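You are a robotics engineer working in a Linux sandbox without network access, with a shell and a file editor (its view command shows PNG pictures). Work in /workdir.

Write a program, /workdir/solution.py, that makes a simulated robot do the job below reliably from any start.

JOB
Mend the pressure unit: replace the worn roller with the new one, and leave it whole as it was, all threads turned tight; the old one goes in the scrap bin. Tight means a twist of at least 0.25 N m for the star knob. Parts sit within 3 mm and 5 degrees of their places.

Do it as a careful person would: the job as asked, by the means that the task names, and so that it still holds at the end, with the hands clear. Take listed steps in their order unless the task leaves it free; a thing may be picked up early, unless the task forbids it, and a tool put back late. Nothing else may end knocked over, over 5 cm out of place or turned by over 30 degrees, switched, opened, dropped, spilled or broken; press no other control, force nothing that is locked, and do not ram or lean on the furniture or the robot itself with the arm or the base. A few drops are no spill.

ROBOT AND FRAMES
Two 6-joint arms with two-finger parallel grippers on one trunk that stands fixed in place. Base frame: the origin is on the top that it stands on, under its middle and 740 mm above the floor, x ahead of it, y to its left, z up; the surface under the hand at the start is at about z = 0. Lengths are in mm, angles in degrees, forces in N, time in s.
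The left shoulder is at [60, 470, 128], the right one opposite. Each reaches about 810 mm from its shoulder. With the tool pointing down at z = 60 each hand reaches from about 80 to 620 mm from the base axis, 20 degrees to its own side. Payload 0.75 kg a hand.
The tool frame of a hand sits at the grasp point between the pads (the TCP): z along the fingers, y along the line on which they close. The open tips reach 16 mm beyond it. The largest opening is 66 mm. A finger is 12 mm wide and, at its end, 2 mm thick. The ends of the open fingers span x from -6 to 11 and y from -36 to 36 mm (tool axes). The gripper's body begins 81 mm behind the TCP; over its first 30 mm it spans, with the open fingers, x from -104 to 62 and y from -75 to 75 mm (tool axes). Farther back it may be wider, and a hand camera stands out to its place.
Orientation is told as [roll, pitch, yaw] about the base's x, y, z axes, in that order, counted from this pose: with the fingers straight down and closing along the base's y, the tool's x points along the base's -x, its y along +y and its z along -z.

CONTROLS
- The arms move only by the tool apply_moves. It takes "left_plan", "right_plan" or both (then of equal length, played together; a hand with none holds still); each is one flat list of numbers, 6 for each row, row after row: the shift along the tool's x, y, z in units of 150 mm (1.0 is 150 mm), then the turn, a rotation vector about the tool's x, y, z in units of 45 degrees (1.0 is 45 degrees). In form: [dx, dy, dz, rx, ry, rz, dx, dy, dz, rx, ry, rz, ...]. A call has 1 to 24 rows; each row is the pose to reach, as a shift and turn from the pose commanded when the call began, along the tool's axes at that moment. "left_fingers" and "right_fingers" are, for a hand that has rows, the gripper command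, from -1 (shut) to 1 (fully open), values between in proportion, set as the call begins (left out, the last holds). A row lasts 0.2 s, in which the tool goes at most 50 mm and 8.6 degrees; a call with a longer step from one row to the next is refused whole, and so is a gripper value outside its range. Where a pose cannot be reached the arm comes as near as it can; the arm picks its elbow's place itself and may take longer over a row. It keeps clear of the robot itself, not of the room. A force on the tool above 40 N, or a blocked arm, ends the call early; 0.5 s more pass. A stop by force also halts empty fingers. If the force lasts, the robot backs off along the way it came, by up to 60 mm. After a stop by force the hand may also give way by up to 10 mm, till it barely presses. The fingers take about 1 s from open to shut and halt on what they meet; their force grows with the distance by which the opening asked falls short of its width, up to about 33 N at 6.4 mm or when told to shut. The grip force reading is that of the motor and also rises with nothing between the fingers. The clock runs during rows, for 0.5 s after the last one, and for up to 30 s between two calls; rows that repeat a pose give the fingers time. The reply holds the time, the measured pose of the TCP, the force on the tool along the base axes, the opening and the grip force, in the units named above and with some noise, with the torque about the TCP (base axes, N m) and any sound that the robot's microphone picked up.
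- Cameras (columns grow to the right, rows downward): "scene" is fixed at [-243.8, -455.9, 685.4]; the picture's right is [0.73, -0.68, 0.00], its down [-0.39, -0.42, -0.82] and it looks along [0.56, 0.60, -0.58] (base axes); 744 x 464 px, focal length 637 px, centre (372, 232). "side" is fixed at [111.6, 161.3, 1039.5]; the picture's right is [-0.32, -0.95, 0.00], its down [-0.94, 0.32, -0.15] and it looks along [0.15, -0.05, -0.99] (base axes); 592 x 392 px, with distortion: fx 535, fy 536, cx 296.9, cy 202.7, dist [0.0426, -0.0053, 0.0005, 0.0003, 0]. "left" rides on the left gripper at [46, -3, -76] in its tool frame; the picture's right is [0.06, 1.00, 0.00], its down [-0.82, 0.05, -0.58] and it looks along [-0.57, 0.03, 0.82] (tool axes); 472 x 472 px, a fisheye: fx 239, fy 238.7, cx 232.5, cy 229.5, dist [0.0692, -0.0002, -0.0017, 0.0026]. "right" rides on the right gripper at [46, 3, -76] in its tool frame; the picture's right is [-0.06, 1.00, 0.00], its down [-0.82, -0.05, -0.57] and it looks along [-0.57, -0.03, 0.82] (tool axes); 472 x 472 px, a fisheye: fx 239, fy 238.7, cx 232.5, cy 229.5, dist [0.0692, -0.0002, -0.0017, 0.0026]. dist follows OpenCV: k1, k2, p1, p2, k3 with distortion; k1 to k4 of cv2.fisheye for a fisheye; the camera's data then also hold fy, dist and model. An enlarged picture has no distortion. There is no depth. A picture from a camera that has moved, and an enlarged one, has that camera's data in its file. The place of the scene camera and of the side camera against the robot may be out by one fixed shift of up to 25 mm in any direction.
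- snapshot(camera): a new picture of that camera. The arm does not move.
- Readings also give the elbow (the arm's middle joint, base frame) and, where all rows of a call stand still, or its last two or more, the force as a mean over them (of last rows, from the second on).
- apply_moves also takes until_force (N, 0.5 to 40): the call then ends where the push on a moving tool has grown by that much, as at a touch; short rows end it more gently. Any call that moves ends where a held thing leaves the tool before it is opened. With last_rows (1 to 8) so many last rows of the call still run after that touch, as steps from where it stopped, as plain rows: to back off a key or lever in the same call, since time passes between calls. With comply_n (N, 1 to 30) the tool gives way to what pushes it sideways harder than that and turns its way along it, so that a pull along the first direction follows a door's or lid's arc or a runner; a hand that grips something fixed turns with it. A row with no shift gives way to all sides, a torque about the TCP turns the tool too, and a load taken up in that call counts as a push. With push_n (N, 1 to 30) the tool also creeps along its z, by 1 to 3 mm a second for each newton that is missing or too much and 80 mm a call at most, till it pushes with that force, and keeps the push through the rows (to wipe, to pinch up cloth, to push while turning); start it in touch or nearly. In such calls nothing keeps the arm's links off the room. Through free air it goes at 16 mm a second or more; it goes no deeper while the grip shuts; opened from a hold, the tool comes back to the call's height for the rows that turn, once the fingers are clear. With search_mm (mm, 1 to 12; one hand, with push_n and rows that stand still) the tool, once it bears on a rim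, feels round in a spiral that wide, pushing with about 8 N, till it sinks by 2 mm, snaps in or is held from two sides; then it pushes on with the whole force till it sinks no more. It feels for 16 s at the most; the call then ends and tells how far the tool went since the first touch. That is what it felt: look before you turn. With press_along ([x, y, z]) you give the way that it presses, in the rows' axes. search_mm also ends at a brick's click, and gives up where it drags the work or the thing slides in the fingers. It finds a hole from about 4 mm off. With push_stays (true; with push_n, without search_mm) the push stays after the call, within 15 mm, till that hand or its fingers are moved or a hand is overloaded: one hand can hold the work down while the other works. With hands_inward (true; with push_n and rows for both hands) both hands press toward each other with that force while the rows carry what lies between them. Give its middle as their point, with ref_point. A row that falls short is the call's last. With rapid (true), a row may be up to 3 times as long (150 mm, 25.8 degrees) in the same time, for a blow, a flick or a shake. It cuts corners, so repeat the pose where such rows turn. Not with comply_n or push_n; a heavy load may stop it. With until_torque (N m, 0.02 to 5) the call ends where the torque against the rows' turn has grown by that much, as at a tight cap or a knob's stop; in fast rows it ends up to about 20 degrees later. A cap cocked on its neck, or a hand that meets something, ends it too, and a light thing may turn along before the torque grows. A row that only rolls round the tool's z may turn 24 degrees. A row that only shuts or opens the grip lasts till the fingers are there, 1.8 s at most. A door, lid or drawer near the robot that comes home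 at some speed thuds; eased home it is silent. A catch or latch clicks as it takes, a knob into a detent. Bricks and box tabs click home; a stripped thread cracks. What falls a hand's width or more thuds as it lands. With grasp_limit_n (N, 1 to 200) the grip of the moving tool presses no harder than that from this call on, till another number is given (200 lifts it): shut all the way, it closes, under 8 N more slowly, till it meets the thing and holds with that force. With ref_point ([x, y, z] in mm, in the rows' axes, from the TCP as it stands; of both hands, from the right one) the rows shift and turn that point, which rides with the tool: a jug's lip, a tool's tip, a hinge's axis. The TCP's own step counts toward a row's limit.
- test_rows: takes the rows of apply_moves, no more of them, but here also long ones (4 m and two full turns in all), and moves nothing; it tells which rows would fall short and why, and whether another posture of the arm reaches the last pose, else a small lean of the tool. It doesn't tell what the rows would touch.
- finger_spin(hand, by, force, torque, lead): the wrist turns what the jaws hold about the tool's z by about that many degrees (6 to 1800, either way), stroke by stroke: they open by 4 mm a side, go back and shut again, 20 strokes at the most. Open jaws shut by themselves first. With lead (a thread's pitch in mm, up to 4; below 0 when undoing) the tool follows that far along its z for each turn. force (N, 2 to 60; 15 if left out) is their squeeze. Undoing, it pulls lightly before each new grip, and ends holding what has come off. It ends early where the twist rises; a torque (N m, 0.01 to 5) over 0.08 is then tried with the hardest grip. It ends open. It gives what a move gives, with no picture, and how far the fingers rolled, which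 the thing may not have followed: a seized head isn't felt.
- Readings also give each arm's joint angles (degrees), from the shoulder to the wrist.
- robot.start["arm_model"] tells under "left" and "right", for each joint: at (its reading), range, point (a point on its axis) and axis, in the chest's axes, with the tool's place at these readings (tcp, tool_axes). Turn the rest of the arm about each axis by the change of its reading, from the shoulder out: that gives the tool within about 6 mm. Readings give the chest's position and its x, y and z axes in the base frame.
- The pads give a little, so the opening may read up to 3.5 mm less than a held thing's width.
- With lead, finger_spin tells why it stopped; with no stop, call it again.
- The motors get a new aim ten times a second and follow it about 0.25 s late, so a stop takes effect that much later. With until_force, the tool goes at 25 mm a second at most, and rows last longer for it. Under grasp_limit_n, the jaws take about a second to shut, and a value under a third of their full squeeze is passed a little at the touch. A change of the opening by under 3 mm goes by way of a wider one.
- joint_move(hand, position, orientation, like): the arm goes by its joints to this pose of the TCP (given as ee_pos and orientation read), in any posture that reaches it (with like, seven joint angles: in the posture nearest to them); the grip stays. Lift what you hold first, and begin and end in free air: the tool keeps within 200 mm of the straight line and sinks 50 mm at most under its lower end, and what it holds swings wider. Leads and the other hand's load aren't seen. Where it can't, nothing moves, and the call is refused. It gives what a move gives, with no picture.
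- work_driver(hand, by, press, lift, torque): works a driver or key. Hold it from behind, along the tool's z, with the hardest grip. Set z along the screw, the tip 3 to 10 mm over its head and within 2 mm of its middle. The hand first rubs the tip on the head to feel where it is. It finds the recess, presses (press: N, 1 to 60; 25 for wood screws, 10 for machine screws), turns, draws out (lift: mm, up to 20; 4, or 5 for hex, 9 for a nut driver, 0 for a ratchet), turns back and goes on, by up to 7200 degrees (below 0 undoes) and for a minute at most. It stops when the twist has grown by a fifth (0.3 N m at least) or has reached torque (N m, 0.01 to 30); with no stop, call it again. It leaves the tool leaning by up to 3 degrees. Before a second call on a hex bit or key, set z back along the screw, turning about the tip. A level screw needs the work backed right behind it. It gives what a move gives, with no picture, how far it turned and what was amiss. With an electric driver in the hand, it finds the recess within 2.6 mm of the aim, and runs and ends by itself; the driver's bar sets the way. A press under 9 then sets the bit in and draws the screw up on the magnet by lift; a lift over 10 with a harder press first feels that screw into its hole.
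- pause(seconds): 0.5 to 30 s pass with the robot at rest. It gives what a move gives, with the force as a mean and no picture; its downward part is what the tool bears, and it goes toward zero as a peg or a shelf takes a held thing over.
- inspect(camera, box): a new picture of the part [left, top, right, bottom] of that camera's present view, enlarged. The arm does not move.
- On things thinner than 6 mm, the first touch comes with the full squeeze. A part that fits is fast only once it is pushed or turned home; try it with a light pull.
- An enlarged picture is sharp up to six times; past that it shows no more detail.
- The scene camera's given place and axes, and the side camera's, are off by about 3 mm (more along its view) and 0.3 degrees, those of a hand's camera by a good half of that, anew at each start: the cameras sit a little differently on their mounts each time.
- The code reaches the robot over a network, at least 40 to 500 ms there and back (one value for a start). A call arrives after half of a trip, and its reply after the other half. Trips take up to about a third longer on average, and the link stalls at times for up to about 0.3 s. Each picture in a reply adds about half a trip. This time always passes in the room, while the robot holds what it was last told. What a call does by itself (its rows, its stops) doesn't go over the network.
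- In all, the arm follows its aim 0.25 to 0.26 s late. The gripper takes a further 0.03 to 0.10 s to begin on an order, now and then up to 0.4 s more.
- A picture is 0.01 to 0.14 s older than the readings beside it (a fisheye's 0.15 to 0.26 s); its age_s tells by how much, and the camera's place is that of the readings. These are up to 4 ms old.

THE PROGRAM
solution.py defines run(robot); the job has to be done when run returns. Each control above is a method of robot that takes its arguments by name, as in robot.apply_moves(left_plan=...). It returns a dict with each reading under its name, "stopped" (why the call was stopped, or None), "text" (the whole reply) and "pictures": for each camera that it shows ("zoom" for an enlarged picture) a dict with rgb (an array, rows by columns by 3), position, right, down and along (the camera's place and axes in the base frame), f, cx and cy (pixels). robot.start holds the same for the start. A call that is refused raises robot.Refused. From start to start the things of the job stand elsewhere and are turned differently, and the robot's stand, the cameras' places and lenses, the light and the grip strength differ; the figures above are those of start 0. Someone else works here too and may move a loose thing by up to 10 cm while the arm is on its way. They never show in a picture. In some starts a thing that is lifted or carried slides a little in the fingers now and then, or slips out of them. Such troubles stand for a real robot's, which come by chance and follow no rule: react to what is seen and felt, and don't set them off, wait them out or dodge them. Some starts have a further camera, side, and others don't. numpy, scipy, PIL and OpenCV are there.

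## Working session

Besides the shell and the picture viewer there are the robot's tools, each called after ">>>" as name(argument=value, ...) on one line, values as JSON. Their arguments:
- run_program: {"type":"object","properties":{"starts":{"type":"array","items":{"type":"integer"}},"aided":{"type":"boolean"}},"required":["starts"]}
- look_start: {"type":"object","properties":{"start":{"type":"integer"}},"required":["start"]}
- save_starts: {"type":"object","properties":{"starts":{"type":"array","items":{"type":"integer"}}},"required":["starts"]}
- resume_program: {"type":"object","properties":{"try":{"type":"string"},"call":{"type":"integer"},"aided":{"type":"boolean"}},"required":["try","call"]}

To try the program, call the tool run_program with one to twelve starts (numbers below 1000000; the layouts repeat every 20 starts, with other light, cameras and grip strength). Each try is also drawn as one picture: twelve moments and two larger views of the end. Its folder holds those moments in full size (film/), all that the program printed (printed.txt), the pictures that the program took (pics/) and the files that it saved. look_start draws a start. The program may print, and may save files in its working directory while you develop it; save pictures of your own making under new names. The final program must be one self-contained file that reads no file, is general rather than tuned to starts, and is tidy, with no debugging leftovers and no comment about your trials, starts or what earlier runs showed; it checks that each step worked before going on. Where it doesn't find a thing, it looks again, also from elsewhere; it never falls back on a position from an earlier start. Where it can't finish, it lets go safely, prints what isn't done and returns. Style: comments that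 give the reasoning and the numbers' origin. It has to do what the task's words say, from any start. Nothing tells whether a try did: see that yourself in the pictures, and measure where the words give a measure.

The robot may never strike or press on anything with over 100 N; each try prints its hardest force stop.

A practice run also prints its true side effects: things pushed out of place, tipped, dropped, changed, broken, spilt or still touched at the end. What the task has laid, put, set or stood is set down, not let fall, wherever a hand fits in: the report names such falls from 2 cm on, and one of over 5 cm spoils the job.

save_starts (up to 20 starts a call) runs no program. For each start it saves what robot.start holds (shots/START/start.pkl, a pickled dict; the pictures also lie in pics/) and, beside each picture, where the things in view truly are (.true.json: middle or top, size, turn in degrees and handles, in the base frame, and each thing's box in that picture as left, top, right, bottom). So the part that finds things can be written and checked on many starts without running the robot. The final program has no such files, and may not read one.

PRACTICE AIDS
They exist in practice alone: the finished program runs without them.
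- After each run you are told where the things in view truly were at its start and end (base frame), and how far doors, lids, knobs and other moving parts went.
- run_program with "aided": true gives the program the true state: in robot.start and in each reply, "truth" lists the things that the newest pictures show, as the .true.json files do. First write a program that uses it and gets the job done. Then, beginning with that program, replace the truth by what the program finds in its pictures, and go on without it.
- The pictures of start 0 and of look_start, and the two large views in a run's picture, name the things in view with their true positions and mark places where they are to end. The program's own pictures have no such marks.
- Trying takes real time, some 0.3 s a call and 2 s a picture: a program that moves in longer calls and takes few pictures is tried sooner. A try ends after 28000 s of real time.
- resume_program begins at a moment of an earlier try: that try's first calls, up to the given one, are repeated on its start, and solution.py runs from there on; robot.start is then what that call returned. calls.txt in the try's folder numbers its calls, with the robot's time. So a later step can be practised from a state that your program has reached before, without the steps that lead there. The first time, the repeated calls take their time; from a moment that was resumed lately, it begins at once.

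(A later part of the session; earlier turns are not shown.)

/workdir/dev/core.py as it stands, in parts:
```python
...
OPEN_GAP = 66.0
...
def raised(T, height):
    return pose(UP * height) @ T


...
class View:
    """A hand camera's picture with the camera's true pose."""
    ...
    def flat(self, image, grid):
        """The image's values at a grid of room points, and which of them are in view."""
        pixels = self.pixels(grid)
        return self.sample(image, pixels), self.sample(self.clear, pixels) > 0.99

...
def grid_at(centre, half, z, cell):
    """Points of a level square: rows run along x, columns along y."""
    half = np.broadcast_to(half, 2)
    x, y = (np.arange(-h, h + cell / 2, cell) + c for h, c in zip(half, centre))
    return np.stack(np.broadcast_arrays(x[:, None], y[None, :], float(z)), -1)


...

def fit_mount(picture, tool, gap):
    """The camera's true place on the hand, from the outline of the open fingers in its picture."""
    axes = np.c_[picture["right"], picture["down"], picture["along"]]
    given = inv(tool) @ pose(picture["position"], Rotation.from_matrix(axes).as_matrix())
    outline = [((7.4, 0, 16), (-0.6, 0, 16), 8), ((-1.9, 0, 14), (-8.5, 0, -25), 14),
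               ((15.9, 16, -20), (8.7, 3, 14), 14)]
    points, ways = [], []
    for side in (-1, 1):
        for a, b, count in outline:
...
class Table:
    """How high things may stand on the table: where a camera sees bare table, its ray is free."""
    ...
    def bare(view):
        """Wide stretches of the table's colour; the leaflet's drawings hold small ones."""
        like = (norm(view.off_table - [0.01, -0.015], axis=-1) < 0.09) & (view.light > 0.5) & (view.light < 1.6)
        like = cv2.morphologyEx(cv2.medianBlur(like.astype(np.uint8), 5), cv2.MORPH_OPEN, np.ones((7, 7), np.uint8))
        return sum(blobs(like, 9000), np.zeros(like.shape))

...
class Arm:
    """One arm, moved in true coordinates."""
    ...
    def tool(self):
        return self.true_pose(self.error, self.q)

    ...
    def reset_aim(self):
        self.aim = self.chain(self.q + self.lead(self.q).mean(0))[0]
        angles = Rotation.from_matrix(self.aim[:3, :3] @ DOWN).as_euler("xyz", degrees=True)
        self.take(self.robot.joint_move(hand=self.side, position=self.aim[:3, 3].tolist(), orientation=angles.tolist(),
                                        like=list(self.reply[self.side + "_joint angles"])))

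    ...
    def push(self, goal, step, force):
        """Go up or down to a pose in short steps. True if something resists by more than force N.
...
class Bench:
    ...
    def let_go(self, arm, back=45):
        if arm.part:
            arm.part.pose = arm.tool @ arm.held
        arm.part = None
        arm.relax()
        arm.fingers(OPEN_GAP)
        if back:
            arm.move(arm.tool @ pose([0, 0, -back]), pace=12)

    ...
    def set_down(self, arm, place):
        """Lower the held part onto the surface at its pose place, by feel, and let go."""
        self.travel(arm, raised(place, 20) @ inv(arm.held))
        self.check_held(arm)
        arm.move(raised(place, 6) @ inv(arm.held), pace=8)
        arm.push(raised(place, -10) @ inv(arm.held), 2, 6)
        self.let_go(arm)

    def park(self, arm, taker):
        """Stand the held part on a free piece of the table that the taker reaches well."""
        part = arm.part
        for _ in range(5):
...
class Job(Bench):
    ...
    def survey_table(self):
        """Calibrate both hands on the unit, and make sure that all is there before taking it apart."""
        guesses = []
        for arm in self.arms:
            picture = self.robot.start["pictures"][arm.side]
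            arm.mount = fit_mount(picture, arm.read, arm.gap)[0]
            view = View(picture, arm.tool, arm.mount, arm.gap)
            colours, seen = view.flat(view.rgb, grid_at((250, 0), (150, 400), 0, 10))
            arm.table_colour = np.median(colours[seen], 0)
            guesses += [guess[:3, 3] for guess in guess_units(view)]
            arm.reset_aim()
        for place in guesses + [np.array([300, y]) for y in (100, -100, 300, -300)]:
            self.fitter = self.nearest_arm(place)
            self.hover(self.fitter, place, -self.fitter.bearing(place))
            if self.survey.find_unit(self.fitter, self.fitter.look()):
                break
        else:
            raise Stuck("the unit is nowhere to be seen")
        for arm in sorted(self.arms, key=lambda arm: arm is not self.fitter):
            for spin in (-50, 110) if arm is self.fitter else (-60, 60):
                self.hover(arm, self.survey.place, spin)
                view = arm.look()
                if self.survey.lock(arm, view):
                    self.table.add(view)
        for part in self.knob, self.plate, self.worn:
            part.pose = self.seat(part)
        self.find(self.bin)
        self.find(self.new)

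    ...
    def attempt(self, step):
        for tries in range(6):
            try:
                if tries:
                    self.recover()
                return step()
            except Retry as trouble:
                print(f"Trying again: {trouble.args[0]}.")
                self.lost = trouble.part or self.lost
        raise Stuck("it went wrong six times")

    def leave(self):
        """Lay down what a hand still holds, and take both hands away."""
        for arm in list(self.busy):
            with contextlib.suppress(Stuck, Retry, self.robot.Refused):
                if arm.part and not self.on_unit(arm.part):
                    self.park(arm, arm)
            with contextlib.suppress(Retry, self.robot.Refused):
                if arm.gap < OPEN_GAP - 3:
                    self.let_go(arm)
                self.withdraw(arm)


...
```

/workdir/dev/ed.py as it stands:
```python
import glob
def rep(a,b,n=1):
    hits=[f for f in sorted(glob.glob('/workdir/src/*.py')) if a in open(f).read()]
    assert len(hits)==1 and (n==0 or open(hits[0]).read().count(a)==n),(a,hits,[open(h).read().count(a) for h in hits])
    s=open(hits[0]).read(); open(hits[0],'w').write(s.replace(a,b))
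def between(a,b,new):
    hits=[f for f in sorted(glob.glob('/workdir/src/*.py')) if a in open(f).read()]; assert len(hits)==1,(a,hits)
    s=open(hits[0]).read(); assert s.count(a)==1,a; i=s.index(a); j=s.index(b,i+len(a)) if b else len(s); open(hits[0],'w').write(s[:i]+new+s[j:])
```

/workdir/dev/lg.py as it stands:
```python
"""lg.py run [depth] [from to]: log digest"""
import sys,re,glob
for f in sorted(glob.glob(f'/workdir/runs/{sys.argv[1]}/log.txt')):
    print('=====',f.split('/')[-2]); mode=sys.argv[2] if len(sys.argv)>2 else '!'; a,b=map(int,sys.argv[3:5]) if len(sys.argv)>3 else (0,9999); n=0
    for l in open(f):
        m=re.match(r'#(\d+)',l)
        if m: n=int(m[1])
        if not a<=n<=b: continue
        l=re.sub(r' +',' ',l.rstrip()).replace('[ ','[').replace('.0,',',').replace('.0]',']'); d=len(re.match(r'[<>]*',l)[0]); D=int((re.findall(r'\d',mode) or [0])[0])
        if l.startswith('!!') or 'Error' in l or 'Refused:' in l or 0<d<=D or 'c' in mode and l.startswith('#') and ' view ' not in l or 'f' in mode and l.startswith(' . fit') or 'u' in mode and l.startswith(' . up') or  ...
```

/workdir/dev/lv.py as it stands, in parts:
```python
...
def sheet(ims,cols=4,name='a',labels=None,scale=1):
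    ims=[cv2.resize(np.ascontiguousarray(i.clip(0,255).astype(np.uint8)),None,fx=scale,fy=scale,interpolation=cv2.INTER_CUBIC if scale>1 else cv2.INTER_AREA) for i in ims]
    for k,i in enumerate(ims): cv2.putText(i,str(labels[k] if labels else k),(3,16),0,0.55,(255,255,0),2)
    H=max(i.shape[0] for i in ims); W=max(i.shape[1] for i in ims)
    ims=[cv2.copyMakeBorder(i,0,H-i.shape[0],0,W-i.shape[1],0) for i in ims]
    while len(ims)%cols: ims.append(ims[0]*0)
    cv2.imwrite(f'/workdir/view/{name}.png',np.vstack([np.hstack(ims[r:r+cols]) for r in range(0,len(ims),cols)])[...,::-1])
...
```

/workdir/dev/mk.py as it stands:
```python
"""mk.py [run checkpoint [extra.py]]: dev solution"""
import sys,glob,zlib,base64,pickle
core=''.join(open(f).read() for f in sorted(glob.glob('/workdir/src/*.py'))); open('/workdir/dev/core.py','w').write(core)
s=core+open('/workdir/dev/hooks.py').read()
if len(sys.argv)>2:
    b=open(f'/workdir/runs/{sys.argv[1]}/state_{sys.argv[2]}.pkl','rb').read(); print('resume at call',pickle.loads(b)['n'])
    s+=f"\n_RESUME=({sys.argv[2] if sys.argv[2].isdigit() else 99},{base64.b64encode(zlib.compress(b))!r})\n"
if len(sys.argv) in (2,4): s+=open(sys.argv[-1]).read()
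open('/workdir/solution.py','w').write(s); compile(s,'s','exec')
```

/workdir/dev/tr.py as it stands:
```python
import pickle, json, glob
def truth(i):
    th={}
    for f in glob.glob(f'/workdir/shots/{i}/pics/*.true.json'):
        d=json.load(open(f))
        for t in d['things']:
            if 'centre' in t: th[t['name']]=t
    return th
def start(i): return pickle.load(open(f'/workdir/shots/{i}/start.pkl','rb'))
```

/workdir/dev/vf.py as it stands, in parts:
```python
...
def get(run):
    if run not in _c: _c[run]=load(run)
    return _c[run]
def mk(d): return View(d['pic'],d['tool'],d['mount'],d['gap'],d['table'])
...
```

>>> run_program(starts=[0,2,16,18], aided=true)

```text
start 0: the program ran to its end; ended at 824 s after 474 calls; force stops 0; side effects: none; picture: runs/013_start0/film.png
truly, at the start (base frame, mm): steel roller middle [330.0, 195.0, 51.0], turned -90.0 degrees; new roller middle [259.0, -19.0, 23.0], turned -175.0 degrees; bridge plate middle [330.0, 150.0, 79.0], turned -90.0 degrees; star knob middle [330.0, 150.0, 96.0], turned -90.0 degrees; worn roller middle [330.0, 105.0, 51.0], turned -90.0 degrees; scrap bin top [337.0, -182.0, 4.0], turned -108.0 degrees; pressure unit base middle [330.0, 150.0, 46.0], turned -90.0 degrees; leaflet middle [543.0, 216.0, 133.0], turned -99.0 degrees; scrap bin middle [337.0, -182.0, 25.0], turned -108.0 degrees; label roll middle [180.0, 70.0, 20.0], turned -90.0 degrees
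truly, at the end (base frame, mm): steel roller middle [330.0, 195.0, 51.0], turned -90.0 degrees; new roller middle [330.0, 105.0, 51.0], turned -79.0 degrees; bridge plate middle [330.0, 150.0, 79.0], turned -90.0 degrees; star knob middle [330.0, 150.0, 96.0], turned 29.0 degrees; worn roller middle [344.0, -186.0, 27.0], turned -98.0 degrees; scrap bin top [338.0, -182.0, 4.0], turned -108.0 degrees; scrap bin middle [338.0, -182.0, 25.0], turned -108.0 degrees; pressure unit base middle [330.0, 150.0, 46.0], turned -90.0 degrees; leaflet middle [543.0, 216.0, 133.0], turned -99.0 degrees; label roll middle [180.0, 70.0, 20.0], turned -90.0 degrees
Trying again: the bridge plate has slipped out.
Trying again: stopped in row 1 (left hand): the held thing left the tool; the commanded pose is now the measured one.
Trying again: stopped in row 7 (left hand): the held thing left the tool; the commanded pose is now the measured one.
The unit is mended, and the worn roller is in the scrap bin.
calls 474 t 823.8 cpu 21

start 2: the program ran to its end; ended at 791 s after 514 calls; force stops 0; side effects: none; picture: runs/013_start2/film.png
truly, at the start (base frame, mm): steel roller middle [330.0, 95.0, 51.0], turned -90.0 degrees; new roller middle [281.0, -114.0, 23.0], turned -132.0 degrees; bridge plate middle [330.0, 50.0, 79.0], turned -90.0 degrees; star knob middle [330.0, 50.0, 96.0], turned -90.0 degrees; worn roller middle [330.0, 5.0, 51.0], turned -90.0 degrees; scrap bin top [328.0, -267.0, 4.0], turned -91.0 degrees; pressure unit base middle [330.0, 50.0, 46.0], turned -90.0 degrees; scrap bin middle [328.0, -267.0, 25.0], turned -91.0 degrees; label roll middle [180.0, -30.0, 20.0], turned -90.0 degrees; leaflet middle [514.0, 165.0,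 133.0], turned -90.0 degrees
truly, at the end (base frame, mm): steel roller middle [330.0, 95.0, 51.0], turned -90.0 degrees; new roller middle [330.0, 5.0, 51.0], turned -55.0 degrees; bridge plate middle [330.0, 50.0, 79.0], turned -90.0 degrees; star knob middle [330.0, 50.0, 96.0], turned 29.0 degrees; worn roller middle [336.0, -269.0, 27.0], turned -123.0 degrees; scrap bin top [328.0, -267.0, 4.0], turned -91.0 degrees; scrap bin middle [328.0, -267.0, 25.0], turned -91.0 degrees; leaflet middle [514.0, 165.0, 133.0], turned -90.0 degrees; pressure unit base middle [330.0, 50.0, 46.0], turned -90.0 degrees; label roll middle [180.0, -30.0, 20.0], turned -90.0 degrees
The unit is mended, and the worn roller is in the scrap bin.
calls 514 t 790.5 cpu 24

start 16: the program ran to its end; ended at 650 s after 430 calls; force stops 0; side effects: none; picture: runs/013_start16/film.png
truly, at the start (base frame, mm): steel roller middle [330.0, 195.0, 51.0], turned -90.0 degrees; new roller middle [454.0, -60.0, 23.0], turned -9.0 degrees; bridge plate middle [330.0, 150.0, 79.0], turned -90.0 degrees; star knob middle [330.0, 150.0, 96.0], turned -90.0 degrees; worn roller middle [330.0, 105.0, 51.0], turned -90.0 degrees; scrap bin top [393.0, -207.0, 4.0], turned -118.0 degrees; scrap bin middle [393.0, -207.0, 25.0], turned -118.0 degrees; pressure unit base middle [330.0, 150.0, 46.0], turned -90.0 degrees; label roll middle [180.0, 70.0, 20.0], turned -90.0 degrees; leaflet middle [609.0, 230.0, 133.0], turned -91.0 degrees
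truly, at the end (base frame, mm): steel roller middle [330.0, 195.0, 51.0], turned -90.0 degrees; new roller middle [330.0, 105.0, 51.0], turned -3.0 degrees; bridge plate middle [330.0, 150.0, 79.0], turned -90.0 degrees; star knob middle [330.0, 150.0, 96.0], turned 91.0 degrees; worn roller middle [397.0, -211.0, 27.0], turned -76.0 degrees; scrap bin top [393.0, -206.0, 4.0], turned -118.0 degrees; scrap bin middle [393.0, -206.0, 25.0], turned -118.0 degrees; pressure unit base middle [330.0, 150.0, 46.0], turned -90.0 degrees; label roll middle [180.0, 70.0, 20.0], turned -90.0 degrees; leaflet middle [609.0, 230.0, 133.0], turned -91.0 degrees
The unit is mended, and the worn roller is in the scrap bin.
calls 430 t 650.2 cpu 23

start 18: the program ran to its end; ended at 405 s after 247 calls; force stops 0; side effects: none; picture: runs/013_start18/film.png
truly, at the start (base frame, mm): steel roller middle [330.0, 195.0, 51.0], turned -90.0 degrees; new roller middle [422.0, -67.0, 23.0], turned -6.0 degrees; bridge plate middle [330.0, 150.0, 79.0], turned -90.0 degrees; star knob middle [330.0, 150.0, 96.0], turned -90.0 degrees; worn roller middle [330.0, 105.0, 51.0], turned -90.0 degrees; scrap bin top [294.0, -75.0, 4.0], turned -89.0 degrees; scrap bin middle [294.0, -75.0, 25.0], turned -89.0 degrees; pressure unit base middle [330.0, 150.0, 46.0], turned -90.0 degrees; label roll middle [180.0, 70.0, 20.0], turned -90.0 degrees; leaflet middle [627.0, 152.0, 133.0], turned -91.0 degrees
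truly, at the end (base frame, mm): steel roller middle [330.0, 195.0, 51.0], turned -90.0 degrees; new roller middle [378.0, -338.0, 23.0], turned -20.0 degrees; bridge plate middle [421.0, 482.0, 5.0], turned -119.0 degrees; star knob middle [208.0, 169.0, 13.0], turned -99.0 degrees; worn roller middle [297.0, -75.0, 27.0], turned -95.0 degrees; scrap bin top [294.0, -75.0, 4.0], turned -89.0 degrees; pressure unit base middle [330.0, 150.0, 46.0], turned -90.0 degrees; scrap bin middle [294.0, -75.0, 25.0], turned -89.0 degrees; label roll middle [180.0, 70.0, 20.0], turned -90.0 degrees; leaflet middle [627.0, 152.0, 133.0], turned -91.0 degrees
Stopped, as there is no room to lay the new roller down. Not done: fitting the new roller, fitting the bridge plate, fitting and tightening the star knob.
calls 247 t 404.9 cpu 18
```

```bash
cd /workdir; python3 dev/lg.py 013_start0 3 | grep -B3 -A5 '^!!' | cut -c1-160; python3 dev/lg.py 013_start18 5 200 260| cut -c1-160
```

```text
> attempt g #104 t217.6
>> take_off_plate #104 t217.6
>>> take_off bridge plate left #104 t217.6
!! 115 push Retry('the bridge plate has slipped out')
>> recover #115 t236.5
>>> let_go left #115 t236.5
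!! 116 stopped in row 1 (left hand): the held thing left the tool; the commanded pose is now the measured one
!! 116 let_go Retry('stopped in row 1 (left hand): the held thing left the tool; the commanded pose is now the measured one')
>> recover #116 t237.6
>>> let_go left #116 t237.6
>> take_off_plate #120 t244.2
>>> take_off bridge plate left #120 t244.2
> attempt g #149 t289.3
--
> attempt g #222 t411.1
>> fit_roller #222 t411.1
>>> put_on new roller #222 t411.1
!! 236 stopped in row 7 (left hand): the held thing left the tool; the commanded pose is now the measured one
!! 236 align Retry('stopped in row 7 (left hand): the held thing left the tool; the commanded pose is now the measured one')
>> recover #236 t437.1
>>> let_go left #236 t437.1
>>> find_again new roller #240 t443.7
>> fit_roller #243 t451.6
>>> put_on new roller #243 t451.6
===== 013_start18
> attempt g #204 t341.0
>> fit_roller #204 t341.0
>>> put_on new roller #204 t341.0
>>>> fetch left new roller #204 t341.0
>>>>> plan_grip left new roller 0 #204 t341.0
<<<<< plan_grip inf None
>>>>> plan_grip left new roller 45 #204 t341.0
<<<<< plan_grip 300.38 [426.0 -59.7 29]
>>>>> plan_grip right new roller 45 #204 t341.0
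<<<<< plan_grip 102.92 [428.4 -67.2 28.2]
>>>>> take right new roller [428.4 -67.2 28.2] #204 t341.0
>>>>> park right left #215 t357.8
!! 233 park Stuck('there is no room to lay the new roller down')
> leave #233 t383.6
>> park right right #233 t383.6
!! 243 park Stuck('there is no room to lay the new roller down')
>> let_go right #243 t397.2
>> withdraw right #246 t401.6
```

View /workdir/runs/013_start18/film.png

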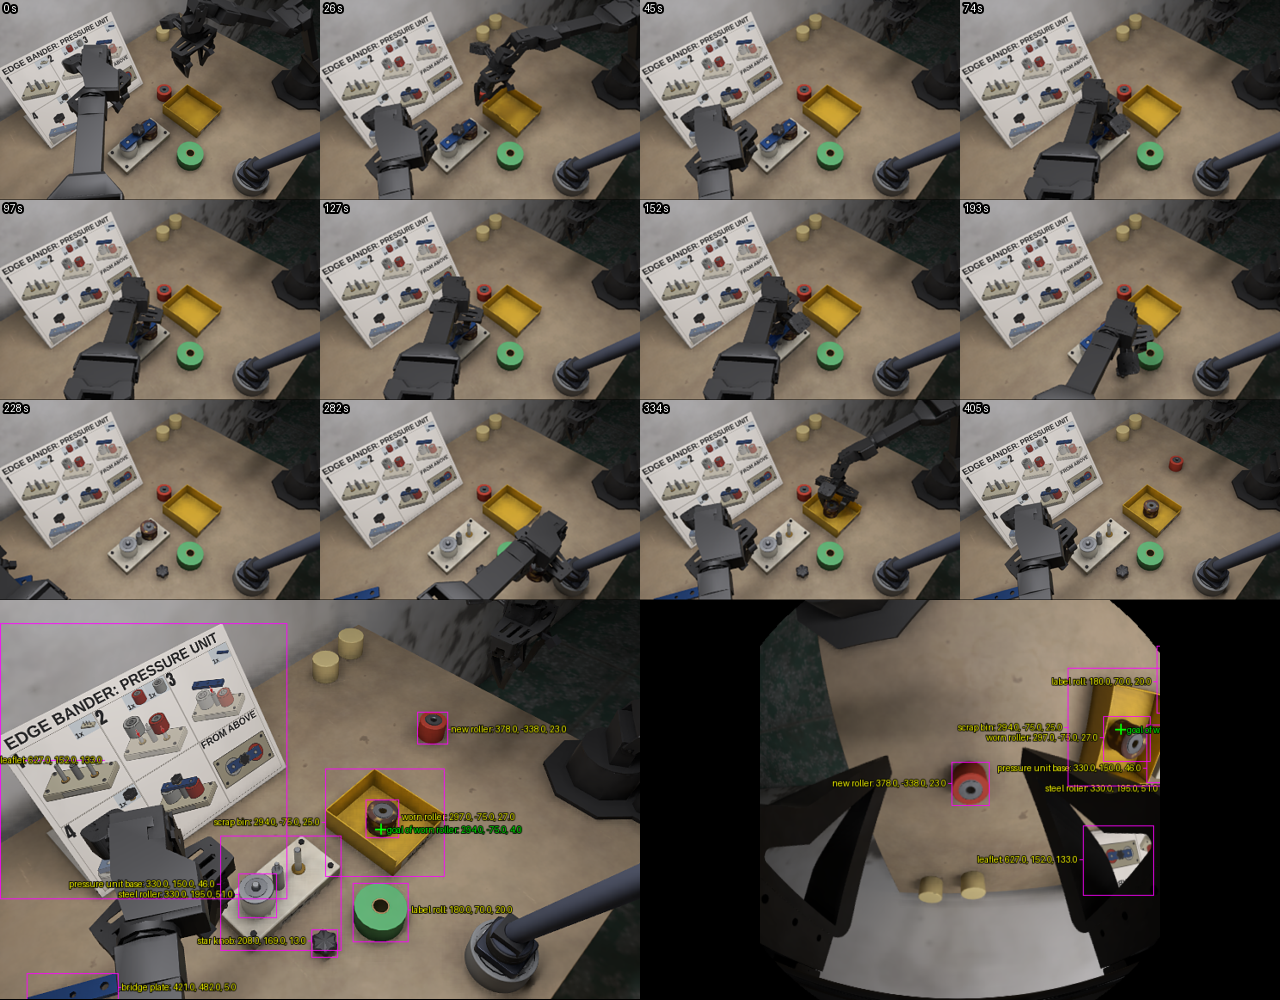

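```bash
cd /workdir && cat dev/lv.py dev/vf.py; python3 dev/lg.py 013_start18 cf 215 243| cut -c1-170
```

```text
import pickle, cv2, numpy as np, glob
def load(run):
    f=open(glob.glob(f'/workdir/runs/{run}/views.pkl')[0],'rb'); V=[]
    while True:
        try: d=pickle.load(f)
        except Exception: break
        if 'fix' in d: V[d['fix']].update(tool=d['tool'],unit=d['unit'])
        elif 'fit' in d: V[d['fit']].setdefault('fits',[]).append(d)
        else: V.append(d)
    return V
def sheet(ims,cols=4,name='a',labels=None,scale=1):
    ims=[cv2.resize(np.ascontiguousarray(i.clip(0,255).astype(np.uint8)),None,fx=scale,fy=scale,interpolation=cv2.INTER_CUBIC if scale>1 else cv2.INTER_AREA) for i in ims]
    for k,i in enumerate(ims): cv2.putText(i,str(labels[k] if labels else k),(3,16),0,0.55,(255,255,0),2)
    H=max(i.shape[0] for i in ims); W=max(i.shape[1] for i in ims)
    ims=[cv2.copyMakeBorder(i,0,H-i.shape[0],0,W-i.shape[1],0) for i in ims]
    while len(ims)%cols: ims.append(ims[0]*0)
    cv2.imwrite(f'/workdir/view/{name}.png',np.vstack([np.hstack(ims[r:r+cols]) for r in range(0,len(ims),cols)])[...,::-1])
if __name__=='__main__':
    import sys
    V=load(sys.argv[1]); idx=[int(a) for a in sys.argv[2:]] or list(range(len(V)))
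    sheet([V[i]['pic']['rgb'][:400,36:436] for i in idx],min(4,len(idx)),labels=idx)
"""vf.py run:view ... [z]: views with the fits drawn"""
import sys; sys.path.insert(0,'/workdir/dev')
from core import *
from lv import *
np.set_printoptions(precision=1,suppress=True,linewidth=200,floatmode='fixed')
parts={p.name:p for p in make_parts()}; _c={}
def get(run):
    if run not in _c: _c[run]=load(run)
    return _c[run]
def mk(d): return View(d['pic'],d['tool'],d['mount'],d['gap'],d['table'])
def draw(d,zoom,size=472):
    v=mk(d); M=np.array([[size/472,0,0],[0,size/472,0]]); px=[]
    if d.get('fits'):
        f=max(d['fits'],key=lambda f:f['share']); p=parts[f['name']]; v.tool=f.get('tool',v.tool); px=v.pixels(carry(f['T'],p.outline(v,f['T'])[0]))
        if zoom and len(px): c=(px.max(0)+px.min(0))/2; k=size/(np.ptp(px,axis=0).max()+40); M=np.array([[k,0,size/2-k*c[0]],[0,k,size/2-k*c[1]]])
    im=cv2.warpAffine(255*(v.rgb/255)**.75,M,(size,size),flags=cv2.INTER_CUBIC).clip(0,255).astype(np.uint8)
    for p in px: cv2.circle(im,tuple((M@np.r_[p,1]).round().astype(int).tolist()),1,(0,255,0),-1)
    return im
if __name__=='__main__':
    A=[a for a in sys.argv[1:] if a!='z']; ims=[]; lab=[]
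    for a in A:
        run,ii=a.split(':')
        for i in ii.split(','): ims.append(draw(get(run)[int(i)],'z' in sys.argv)); lab.append(run.split('start')[1]+':'+i)
    sheet(ims,min(4,len(ims)),'a',lab)
===== 013_start18
 . fit v 37 new roller 0.98 [-0.3 -0.1 -0.1 0.4 -0.2 0.2] [424.0 -66.9 45.9] z[0.2 0.3 57.3] yaw -2.0 in hand [2.9 -0.3 5.8] true ([421, -68, 46], -5, 1)
#216 360.1 r {plan: 7} -> [419.8 -79.1 149.6] [-1.5 14.4 -57.4] F[-1.9 -1.0 -10.4] Tz -0.05 gap 55.4
#217 363.4 r {plan: 13} -> [145.6 35.6 150] [-1.0 14.6 -15.2] F[-4.6 -17.4 -6.4] Tz -0.05 gap 55.4
#218 364.6 r {plan: 3} -> [145.9 33.9 127.3] [-1.1 14.6 -15.3] F[2.6 9.5 -0.2] Tz 0.01 gap 55.4
 . fit v 38 new roller 1.00 [0.0 0.0 -0.4 -0.0 -0.1 0] [141.7 34.6 122.1] z[-0.1 0.3 57.3] yaw 39.9 in hand [2.8 -0.2 6.2] true ([141, 29, 124], 37, 1)
#220 366.1 r {plan: 3} -> [145.5 34.4 151.2] [-1.5 14.5 -15.8] F[0.5 -0.5 -9.1] Tz -0.05 gap 55.4
#221 368.5 r {plan: 9} -> [155.3 -145.1 150.5] [-1.0 14.6 -34.8] F[4.5 11.0 -2] Tz 0.05 gap 55.0
#222 369.8 r {plan: 3} -> [155.7 -145.7 126.4] [-0.8 14.5 -34.9] F[-0.3 2.0 1.7] Tz 0.1 gap 55.0
 . fit v 39 new roller 1.00 [0.1 -0.1 -0.3 -0.5 -0.3 -0.2] [152.1 -143.7 120.8] z[-0.5 0.6 57.3] yaw 20.0 in hand [2.6 -0.3 6.5] true ([151, -152, 118], 19, 0)
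#224 371.7 r {plan: 3} -> [155.5 -145.0 151.2] [-0.8 14.6 -34.9] F[0.1 0.9 -9.5] Tz -0.02 gap 55.0
#225 373.9 r {plan: 8} -> [191.2 -174.5 152.1] [-0.3 15.4 -15] F[-5.9 -6.4 -6.2] Tz -0.14 gap 55.0
#226 375.1 r {plan: 3} -> [192.0 -175.5 126.3] [-0.8 15.2 -14.6] F[1.2 1.7 2.5] Tz 0.02 gap 55.0
 . fit v 40 new roller 1.00 [-0.1 0.0 0.0 0.0 0.4 -0.1] [187.7 -174.8 120.7] z[0.4 0.2 57.3] yaw 40.3 in hand [2.7 -0.3 6.5] true ([185, -182, 118], 39, 1)
#228 376.9 r {plan: 3} -> [193.0 -175.1 131.3] [-1.0 15.3 -14.5] F[-0.5 0.0 -10.6] Tz -0.04 gap 55.0
#229 378.9 r {plan: 7} -> [103.6 -191.3 133.1] [-0.3 14.8 5.2] F[3.1 7.8 -4.3] Tz -0.07 gap 55.0
#230 380.2 r {plan: 3} -> [102.5 -190.8 128.1] [-0.4 14.8 5.1] F[0.9 0.0 0.9] Tz 0.06 gap 55.0
 . fit v 41 new roller 1.00 [-0.1 0.0 0.1 0.2 0.2 0.1] [98.2 -191.5 122.7] z[0.2 -0.4 57.3] yaw 60.0 in hand [2.8 -0.3 6.4] true ([98, -200, 119], 59, 0)
#232 383.6 r {plan: 12} -> [342.4 -206.5 128.1] [-0.4 14.7 5.2] F[-10.3 -7.6 -6.9] Tz -0.06 gap 55.0
 . fit v 42 new roller 1.00 [-0.0 0.0 -0.1 -0.1 -0.0 -0] [338.1 -207.2 122.5] z[0.1 -0.3 57.3] yaw 60.0 in hand [2.8 -0.2 6.5] true ([335, -210, 121], 59, 0)
!! 233 park Stuck('there is no room to lay the new roller down')
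#234 385.7 r {plan: 6} -> [403.4 -205.9 127.4] [-0.7 14.6 5.3] F[-13.1 -7.6 -6.8] Tz -0.05 gap 55.0
 . fit v 43 new roller 1.00 [-0.0 -0.0 0.0 0.1 0.0 0] [399.1 -206.6 121.9] z[-0.0 -0.1 57.3] yaw 60.2 in hand [2.8 -0.2 6.4] true ([396, -208, 121], 59, 0)
#236 387.7 r {plan: 5} -> [462.1 -206.4 127.5] [-0.8 14.6 5] F[-17.0 -10.2 -7.1] Tz -0.06 gap 55.0
 . fit v 44 new roller 1.00 [0.1 -0.0 0.0 -0.0 -0.2 -0] [457.8 -207.2 122] z[-0.1 0.0 57.3] yaw 60.0 in hand [2.8 -0.3 6.4] true ([456, -207, 122], 59, 0)
#238 392.7 r {plan: 20} -> [491.3 -250.9 126.3] [-1.1 14.6 -74.9] F[16.7 6.9 -2.5] Tz 0.1 gap 55.0
 . fit v 45 new roller 0.98 [0.1 -0.2 0.0 -0.6 -0.2 0.1] [489.8 -247.0 120.8] z[0.1 0.9 57.3] yaw -19.8 in hand [2.6 -0.3 6.4] true ([487, -246, 119], -21, 1)
#240 394.8 r {plan: 6} -> [491.9 -312.3 126.6] [-0.8 15.2 -75.2] F[14.8 4.0 -3.2] Tz 0.03 gap 55.0
 . fit v 46 new roller 0.98 [-0.0 0.0 0.0 0.1 0.1 -0] [490.5 -308.3 121.2] z[0.0 0.1 57.3] yaw -20.2 in hand [2.6 -0.3 6.3] true ([487, -307, 119], -22, 1)
#242 397.2 r {plan: 7} -> [384.9 -341.6 126.3] [-0.7 15.3 -74.9] F[11.7 3.5 -2.5] Tz 0.12 gap 55.0
 . fit v 47 new roller 0.94 [0.0 -0.0 0.0 -0.1 -0.0 0] [383.5 -337.7 120.9] z[-0.1 0.0 57.3] yaw -20.0 in hand [2.6 -0.3 6.3] true ([379, -337, 117], -21, 1)
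!! 243 park Stuck('there is no room to lay the new roller down')
```

```bash
cd /workdir && cat > dev/vb.py <<'EOF'
"""vb.py run:views  bare overlay"""
from vf import *
ims=[];lab=[]
for a in sys.argv[1:]:
    run,ii=a.split(':')
    for i in ii.split(','):
        d=get(run)[int(i)]; v=mk(d); b=Table.bare(v); im=v.rgb.copy().astype(np.uint8)
        cs,_=cv2.findContours((b>0).astype(np.uint8),cv2.RETR_LIST,cv2.CHAIN_APPROX_NONE); cv2.drawContours(im,cs,-1,(0,255,0),1)
        ims.append(im); lab.append(run.split('start')[1]+':'+i)
        print(lab[-1],d['table'],[ (100*v.off_table[y,x]).round().tolist()+[round(float(v.light[y,x]),2)] for y,x in ((100,236),(150,120),(150,350))])
sheet(ims,min(4,len(ims)),'a',lab,0.8)
EOF
python3 dev/vb.py 013_start18:35,38,39,40,41,42,45,47
```

```text
18:35 [130.9 118.6  91.9] [[1.0, 10.0, 1.27], [10.0, -49.0, 1.34], [1.0, 7.0, 1.33]]
18:38 [130.9 118.6  91.9] [[-0.0, 11.0, 1.28], [0.0, 7.0, 1.14], [-1.0, 6.0, 1.14]]
18:39 [130.9 118.6  91.9] [[-1.0, 10.0, 1.39], [0.0, 6.0, 1.27], [0.0, 8.0, 1.3]]
18:40 [130.9 118.6  91.9] [[0.0, 10.0, 1.3], [2.0, 7.0, 1.03], [1.0, 7.0, 1.21]]
18:41 [130.9 118.6  91.9] [[1.0, 8.0, 1.14], [0.0, 5.0, 0.36], [-0.0, 8.0, 1.27]]
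18:42 [130.9 118.6  91.9] [[-0.0, 8.0, 1.39], [2.0, 7.0, 0.99], [15.0, -77.0, 0.75]]
18:45 [130.9 118.6  91.9] [[-1.0, 10.0, 1.25], [-0.0, 7.0, 1.21], [3.0, 7.0, 1.02]]
18:47 [130.9 118.6  91.9] [[-1.0, 10.0, 1.34], [2.0, 9.0, 1.16], [1.0, 6.0, 1.23]]
```

View /workdir/view/a.png

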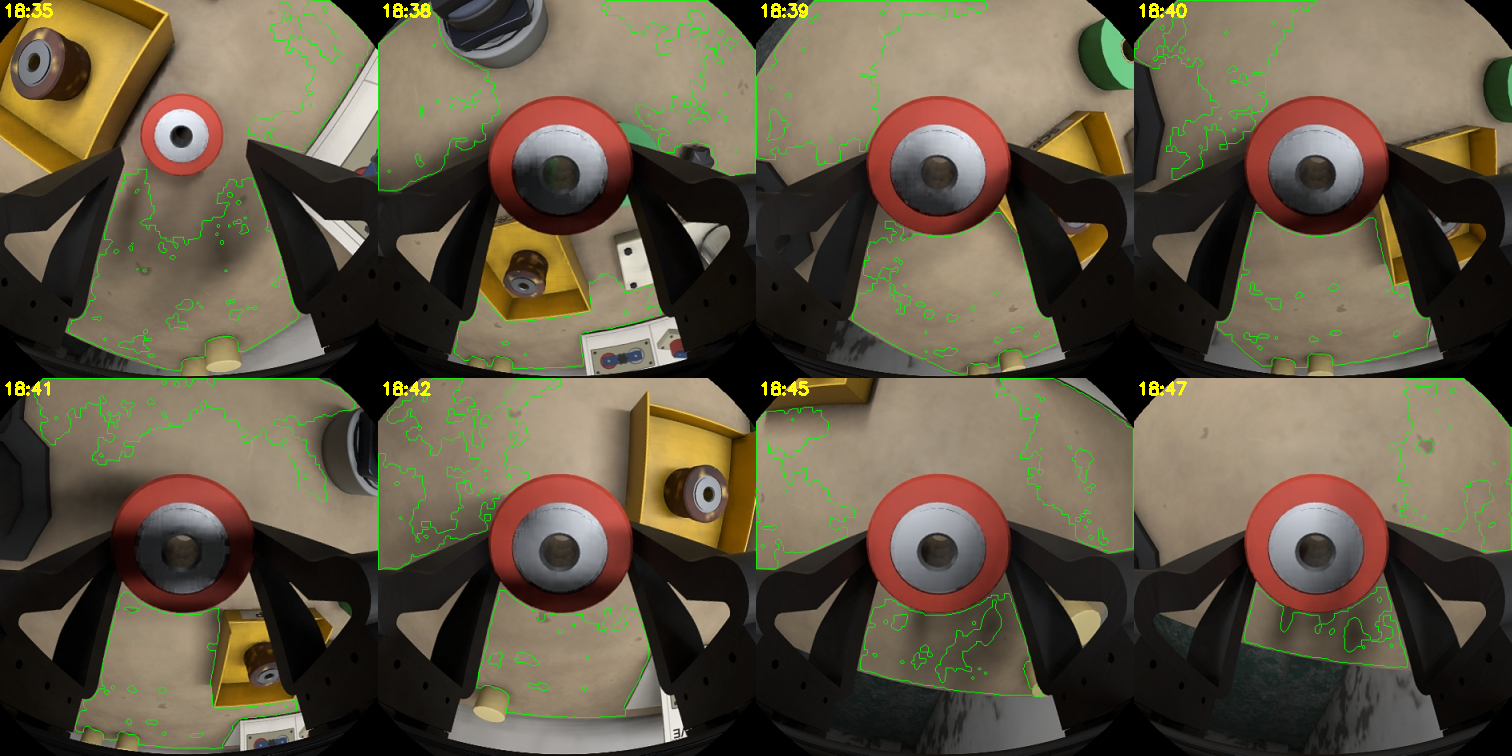

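```bash
cd /workdir && cat > dev/t8.py <<'EOF'
from vf import *
for run in sys.argv[1:]:
    V=get(run)
    for side in ('left','right'):
        out=[]
        for i,d in enumerate(V):
            if d['side']!=side: continue
            v=mk(d); ok=(v.clear>0)&(v.light>.5)&(v.light<1.7); t=v.off_table[ok][::7]; l=v.light[ok][::7]; c=np.zeros(2)
            for r in (.12,.1,.08,.06,.06,.06): m=norm(t-c,axis=1)<r; c=t[m].mean(0)
            out.append(f'{i}:{c[0]*100:.0f},{c[1]*100:.0f},{np.median(l[m]):.1f}')
        print(run,side,' '.join(out[::3] if side=='left' else out))
EOF
python3 dev/t8.py 013_start18 013_start2 013_start16 013_start0
```

```text
013_start18 left 0:-1,0,1.1 8:-1,0,1.0 11:-1,0,1.1 14:-1,1,1.2 17:-2,1,1.1 20:-1,0,1.1 23:-1,-0,1.0 26:-1,1,1.0
013_start18 right 3:1,7,1.2 4:1,7,1.2 5:2,7,1.1 6:1,7,1.2 7:2,7,1.0 28:1,7,1.1 29:1,7,1.1 30:1,7,1.0 31:1,7,1.0 32:1,7,1.3 33:1,7,1.2 34:1,7,1.2 35:2,7,1.1 36:2,7,1.0 37:2,7,1.1 38:1,7,1.2 39:1,7,1.3 40:1,7,1.1 41:1,7,1.1 42:2,7,1.1 43:2,7,1.0 44:2,7,1.0 45:1,7,1.1 46:1,7,1.1 47:1,7,1.2
013_start2 left 0:0,0,1.0 8:-0,0,0.9 11:0,0,1.0 14:0,-0,0.8 17:-0,0,0.9 20:-1,1,1.0 23:0,1,0.9 26:0,-0,0.8 41:-0,1,0.8 44:0,0,0.9 47:0,1,0.9 50:0,0,1.0 53:0,0,1.0 56:0,1,0.9 59:-0,-0,0.9 62:-1,1,1.0 65:-0,1,1.0 68:-0,1,0.8 71:-1,0,1.0 74:-0,0,1.1 77:-0,0,1.1
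013_start2 right 3:0,3,1.1 4:-0,3,0.9 5:1,2,0.9 6:0,2,0.9 7:1,2,0.8 27:1,2,0.8 28:-0,2,0.9 29:-1,2,0.9 30:-1,2,0.8 31:1,1,0.9 32:1,2,1.0 33:1,2,1.0 34:1,2,0.8 35:1,2,0.8 36:2,2,0.9 37:-0,2,1.0 38:-0,2,0.9
013_start16 left 0:-0,-1,1.0 7:-0,-1,1.0 10:-0,-1,1.0 13:-0,-1,1.0 16:-1,-1,1.0 19:-0,-1,1.0 22:-0,-1,0.9 25:-0,-1,0.9 41:-0,-1,0.9 44:-0,-1,0.9 47:-0,-2,0.9 50:-0,-1,1.0 53:-0,-1,1.0 56:-1,-2,1.0 59:-0,-1,1.0 62:-0,-2,1.0 65:0,-2,0.9 68:-0,-1,1.0
013_start16 right 3:-1,3,1.1 4:-2,3,1.1 5:-1,3,1.2 6:-1,3,1.2 26:-1,3,1.0 27:-1,3,1.0 28:-1,3,1.0 29:-1,3,0.9 30:-1,3,0.9 31:-0,2,1.1 32:-1,2,1.0 33:-1,3,1.1 34:-0,3,0.9 35:0,3,1.0 36:-2,4,1.1 37:-2,3,1.2 38:-1,3,1.0
013_start0 left 0:0,-2,1.1 8:-0,-2,1.1 11:-0,-2,1.1 14:-0,-2,1.1 17:-1,-2,1.1 20:-0,-2,1.1 23:-0,-2,1.2 26:0,-2,1.0 38:1,-2,0.9 42:1,-2,0.9 45:-0,-2,1.1 48:-0,-2,1.1 51:-0,-2,1.1 54:-0,-2,1.1 57:-0,-2,1.0 60:-0,-2,1.1 63:-0,-2,1.1 66:-0,-2,1.1
013_start0 right 3:-3,4,1.3 4:-3,4,1.2 5:-2,3,1.0 6:-3,4,1.2 7:-2,3,1.2 28:-2,3,1.0 29:-2,4,1.0 30:-2,3,1.0 31:-2,3,0.9 32:-1,3,0.9 33:-1,3,1.0 34:-1,3,1.0 35:-1,2,1.1 36:-1,3,1.2 40:-2,4,1.2
```

```bash
cd /workdir && python3 dev/lg.py 013_start0 ct 110 134 | cut -c1-150; python3 dev/lg.py 013_start0 ct 230 240 | cut -c1-150
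```

```text
===== 013_start0
#110 228.8 l {plan: 2, fingers: -1.0} -> [329.3 156.6 89.7] [0.2 -0.1 88.6] F[1.7 0.2 6.3] Tz -0.03 gap 29.7
 TRUTH bridge plate [330, 150, 84] -90.0 0
#111 230.3 l {plan: 3} -> [330.0 156.3 94.4] [0.2 -0.3 88.5] F[-1.0 -0.3 -6.1] Tz 0.06 gap 29.7
 TRUTH bridge plate [330, 150, 87] -90.0 0
#112 231.8 l {plan: 3} -> [329.9 156.4 97.4] [0.3 -0.4 88.8] F[-1.6 2.5 -8.1] Tz -0.01 gap 29.7
 TRUTH bridge plate [330, 150, 93] -90.0 0
#113 233.4 l {plan: 3} -> [329.7 156.7 104] [-0.1 -0.0 88.7] F[1.4 -0.4 -5.8] Tz 0.07 gap 29.7
 TRUTH bridge plate [331, 148, 100] -90.0 0
#114 234.9 l {plan: 3} -> [330.4 155.3 110.4] [-0.1 0.2 88.8] F[-0.2 0.2 -7] Tz -0.03 gap 29.7
 TRUTH bridge plate [330, 150, 79] -90.0 0
#115 236.5 l {plan: 3} -> [330.5 155.2 118.1] [-0.3 0.5 88.9] F[-0.4 1.7 -6.7] Tz -0.01 gap 0.1
!! 115 push Retry('the bridge plate has slipped out')
#116 237.6 l {plan: 1} -> [330.6 155.0 118.5] [-0.4 0.4 88.8] F[-3.8 2.8 -2.2] Tz 0.04 gap 0.1 stopped in row 1 (left hand): the held thing left the t
!! 116 stopped in row 1 (left hand): the held thing left the tool; the commanded pose is now the measured one
!! 116 let_go Retry('stopped in row 1 (left hand): the held thing left the tool; the commanded pose is now the measured one')
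#117 238.7 l {plan: 1} -> [330.7 155.6 118.7] [-0.3 0.3 88.8] F[0.9 -0.6 -6.7] Tz 0.02 gap 0.1
#118 240.8 l {plan: 2, fingers: 1.0} -> [330.6 155.1 119.7] [-0.4 0.4 88.9] F[1.5 -1.3 -4.3] Tz 0.01 gap 66.0
#119 243.1 l {plan: 7} -> [330.4 156.6 172.9] [-1.3 1.2 88.9] F[-0.5 0.8 -6.9] Tz 0.01 gap 66.0
#120 244.2 l joint_move {position: [327.55, 156.98, 185.39], orientation: [1.85, 4.46, 93.18]} -> [330.4 156.5 173.3] [-1.3 1.2 88.9] F[4.1 -5.8 3.2] 
#121 246.1 l {plan: 5} -> [329.0 156.8 141.9] [-0.2 -0.0 88.8] F[3.5 -1.5 4.3] Tz -0.04 gap 66.0
#123 248.4 l {plan: 3} -> [329.1 156.0 128.5] [-0.1 0.0 88.7] F[1.9 -2.1 5.6] Tz -0.06 gap 66.0
#124 250.9 l {plan: 8} -> [329.5 157.3 90] [0.2 -0.2 88.4] F[-0.3 -0.3 3.9] Tz -0.06 gap 66.0
#125 252.2 l {plan: 2} -> [329.9 157.3 90.7] [-0.1 -0.0 88.9] F[3.4 -3.6 -3.4] Tz 0.0 gap 66.0
#126 253.5 l {plan: 2} -> [330.1 155.9 90.7] [-0.3 0.1 88.6] F[2.5 -3.4 0] Tz 0.02 gap 66.0
#127 255.4 l {plan: 2, fingers: -1.0} -> [330.0 156.0 90.7] [-0.3 0.1 88.4] F[3.2 -4.0 -0.3] Tz 0.02 gap 29.6
 TRUTH bridge plate [330, 150, 86] -90.0 0
#128 256.8 l {plan: 3} -> [329.2 156.3 97.4] [-0.3 0.3 88.6] F[4.1 -3.9 -10.4] Tz -0.08 gap 29.6
 TRUTH bridge plate [329, 151, 89] -90.0 0
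#129 258.3 l {plan: 3} -> [328.7 156.5 100.6] [0.0 0.0 88.6] F[-1.7 1.6 -6.6] Tz 0.01 gap 29.6
 TRUTH bridge plate [330, 151, 96] -90.0 0
#130 259.8 l {plan: 3} -> [329.3 156.6 107.3] [-0.2 0.1 88.6] F[1.3 -0.4 -6] Tz 0.03 gap 29.6
 TRUTH bridge plate [329, 151, 101] -90.0 0
#131 261.2 l {plan: 3} -> [328.9 157.0 113] [0.1 0.1 88.7] F[-2.1 0.0 -7.5] Tz 0.04 gap 29.6
 TRUTH bridge plate [329, 151, 105] -90.0 0
#132 262.7 l {plan: 3} -> [329.1 157.3 117.3] [0.2 -0.2 88.7] F[-1.1 0.9 -6.5] Tz 0.01 gap 29.6
 TRUTH bridge plate [329, 151, 106] -90.0 0
 TRUTH bridge plate [328, 151, 129] -90.0 1
#134 264.9 l {plan: 3} -> [328.5 157.1 140.8] [0.2 -0.6 88.6] F[-0.6 0.5 -6.6] Tz -0.02 gap 29.6
 TRUTH bridge plate [337, 397, 132] -99.0 0
===== 013_start0
#231 428.9 l {plan: 2} -> [260.6 -16.3 31.2] [-0.3 0.0 1.4] F[-2.5 6.3 1.2] Tz -0.04 gap 65.9
#232 430.2 l {plan: 2} -> [260.8 -16.1 30.1] [-0.2 0.2 0.9] F[-0.9 2.7 2] Tz -0.01 gap 65.9
#233 431.9 l {plan: 2, fingers: -1.0} -> [260.8 -15.7 29.9] [-0.0 0.2 0.9] F[3.7 -8.2 6.9] Tz -0.07 gap 55.6
 TRUTH new roller [259, -18, 45] -175.0 1
#234 434.0 l {plan: 6} -> [261.3 -14.7 53] [0.8 0.3 1] F[-0.6 1.6 -10.2] Tz 0.01 gap 55.6
 TRUTH new roller [259, -18, 46] -175.0 1
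 TRUTH new roller [258, -17, 23] -172.0 0
#236 437.1 l {plan: 7} -> [259.3 -8.7 155.7] [0.9 0.1 1.2] F[0.8 -2.4 1.6] Tz -0.01 gap 0.0 stopped in row 7 (left hand): the held thing left the tool
!! 236 stopped in row 7 (left hand): the held thing left the tool; the commanded pose is now the measured one
!! 236 align Retry('stopped in row 7 (left hand): the held thing left the tool; the commanded pose is now the measured one')
#237 438.2 l {plan: 1} -> [259.9 -8.5 156.9] [0.8 0.1 1.2] F[-0.5 1.3 -5.5] Tz -0.05 gap 0.0
#238 440.2 l {plan: 2, fingers: 1.0} -> [260.2 -9.1 161.3] [0.5 -0.1 1.1] F[4.6 -9.0 1.5] Tz -0.05 gap 66.1
#239 442.6 l {plan: 7} -> [260.2 -8.3 218.4] [-0.7 -0.5 1.5] F[-8.2 19.0 -9.5] Tz 0.0 gap 66.1
#240 443.7 l joint_move {position: [259.95, -1.83, 234], orientation: [-2.77, 3.21, 3.81]} -> [260.2 -8.2 218.7] [-0.7 -0.5 1.5] F[-3.6 9.2 -3.7] Tz 0
```

```bash
cd /workdir/dev && cat > /tmp/p1.py <<'EOF'
from ed import *
rep('''            colours, seen = view.flat(view.rgb, grid_at((250, 0), (150, 400), 0, 10))
            arm.table_colour = np.median(colours[seen], 0)
''','''            arm.table_colour = table_colour(view)
''')
rep('''def fit_mount(''','''def table_colour(view):
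    """The table's colour as this camera shows it: that of the commonest tint on the table's plane."""
    grid = grid_at((250, 0), (200, 500), 0, 15)
    colours, seen = view.flat(view.rgb, grid)
    tints = view.flat(view.tint, grid)[0][seen]
    alike = norm(tints[:, None] - tints, axis=-1) < 0.05
    return colours[seen][alike[alike.sum(1).argmax()]].mean(0)


def fit_mount(''')
rep("norm(view.off_table - [0.01, -0.015], axis=-1) < 0.09","norm(view.off_table, axis=-1) < 0.09")
rep('''            self.let_go(arm)
            arm.reset_aim()
            if part:
                self.lost = part
''','''            self.lost = part or self.lost
            self.let_go(arm)
            arm.reset_aim()
''')
rep('''                if arm.gap < OPEN_GAP - 3:
''','''                if arm.part:
                    arm.push(raised(arm.tool, -arm.tool[2, 3]), 3, 8)
                if arm.gap < OPEN_GAP - 3:
''')
rep("for tries in range(6):","for tries in range(8):"); rep("wrong six times","wrong eight times")
EOF
python3 - < /tmp/p1.py && cd .. && python3 dev/mk.py && cat > /tmp/t.py <<'EOF'
import sys; sys.path.insert(0,'/workdir/dev')
from core import *
from tr import *
class R: pass
for i in (0,2,16,18):
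    r=R(); r.start=start(i)
    for side in ('left','right'):
        a=Arm(r,side); p=r.start['pictures'][side]; v=View(p,a.tool,fit_mount(p,a.read,a.gap)[0],a.gap)
        c,s=v.flat(v.rgb,grid_at((250,0),(150,400),0,10)); o=np.median(c[s],0); n=table_colour(v)
        t=lambda c: np.log((c[::2]+8)/(c[1]+8))
        print(i,side,((t(n)-t(o))*100).round(),(n.mean()/o.mean()).round(2))
EOF
python3 /tmp/t.py
```

```text
0 left [ 0. -2.] 1.0
0 right [-2.  4.] 0.99
2 left [-0.  0.] 0.99
2 right [0. 3.] 0.96
16 left [-0. -1.] 0.98
16 right [-1.  3.] 1.01
18 left [-1.  1.] 1.02
18 right [2. 7.] 1.01
```

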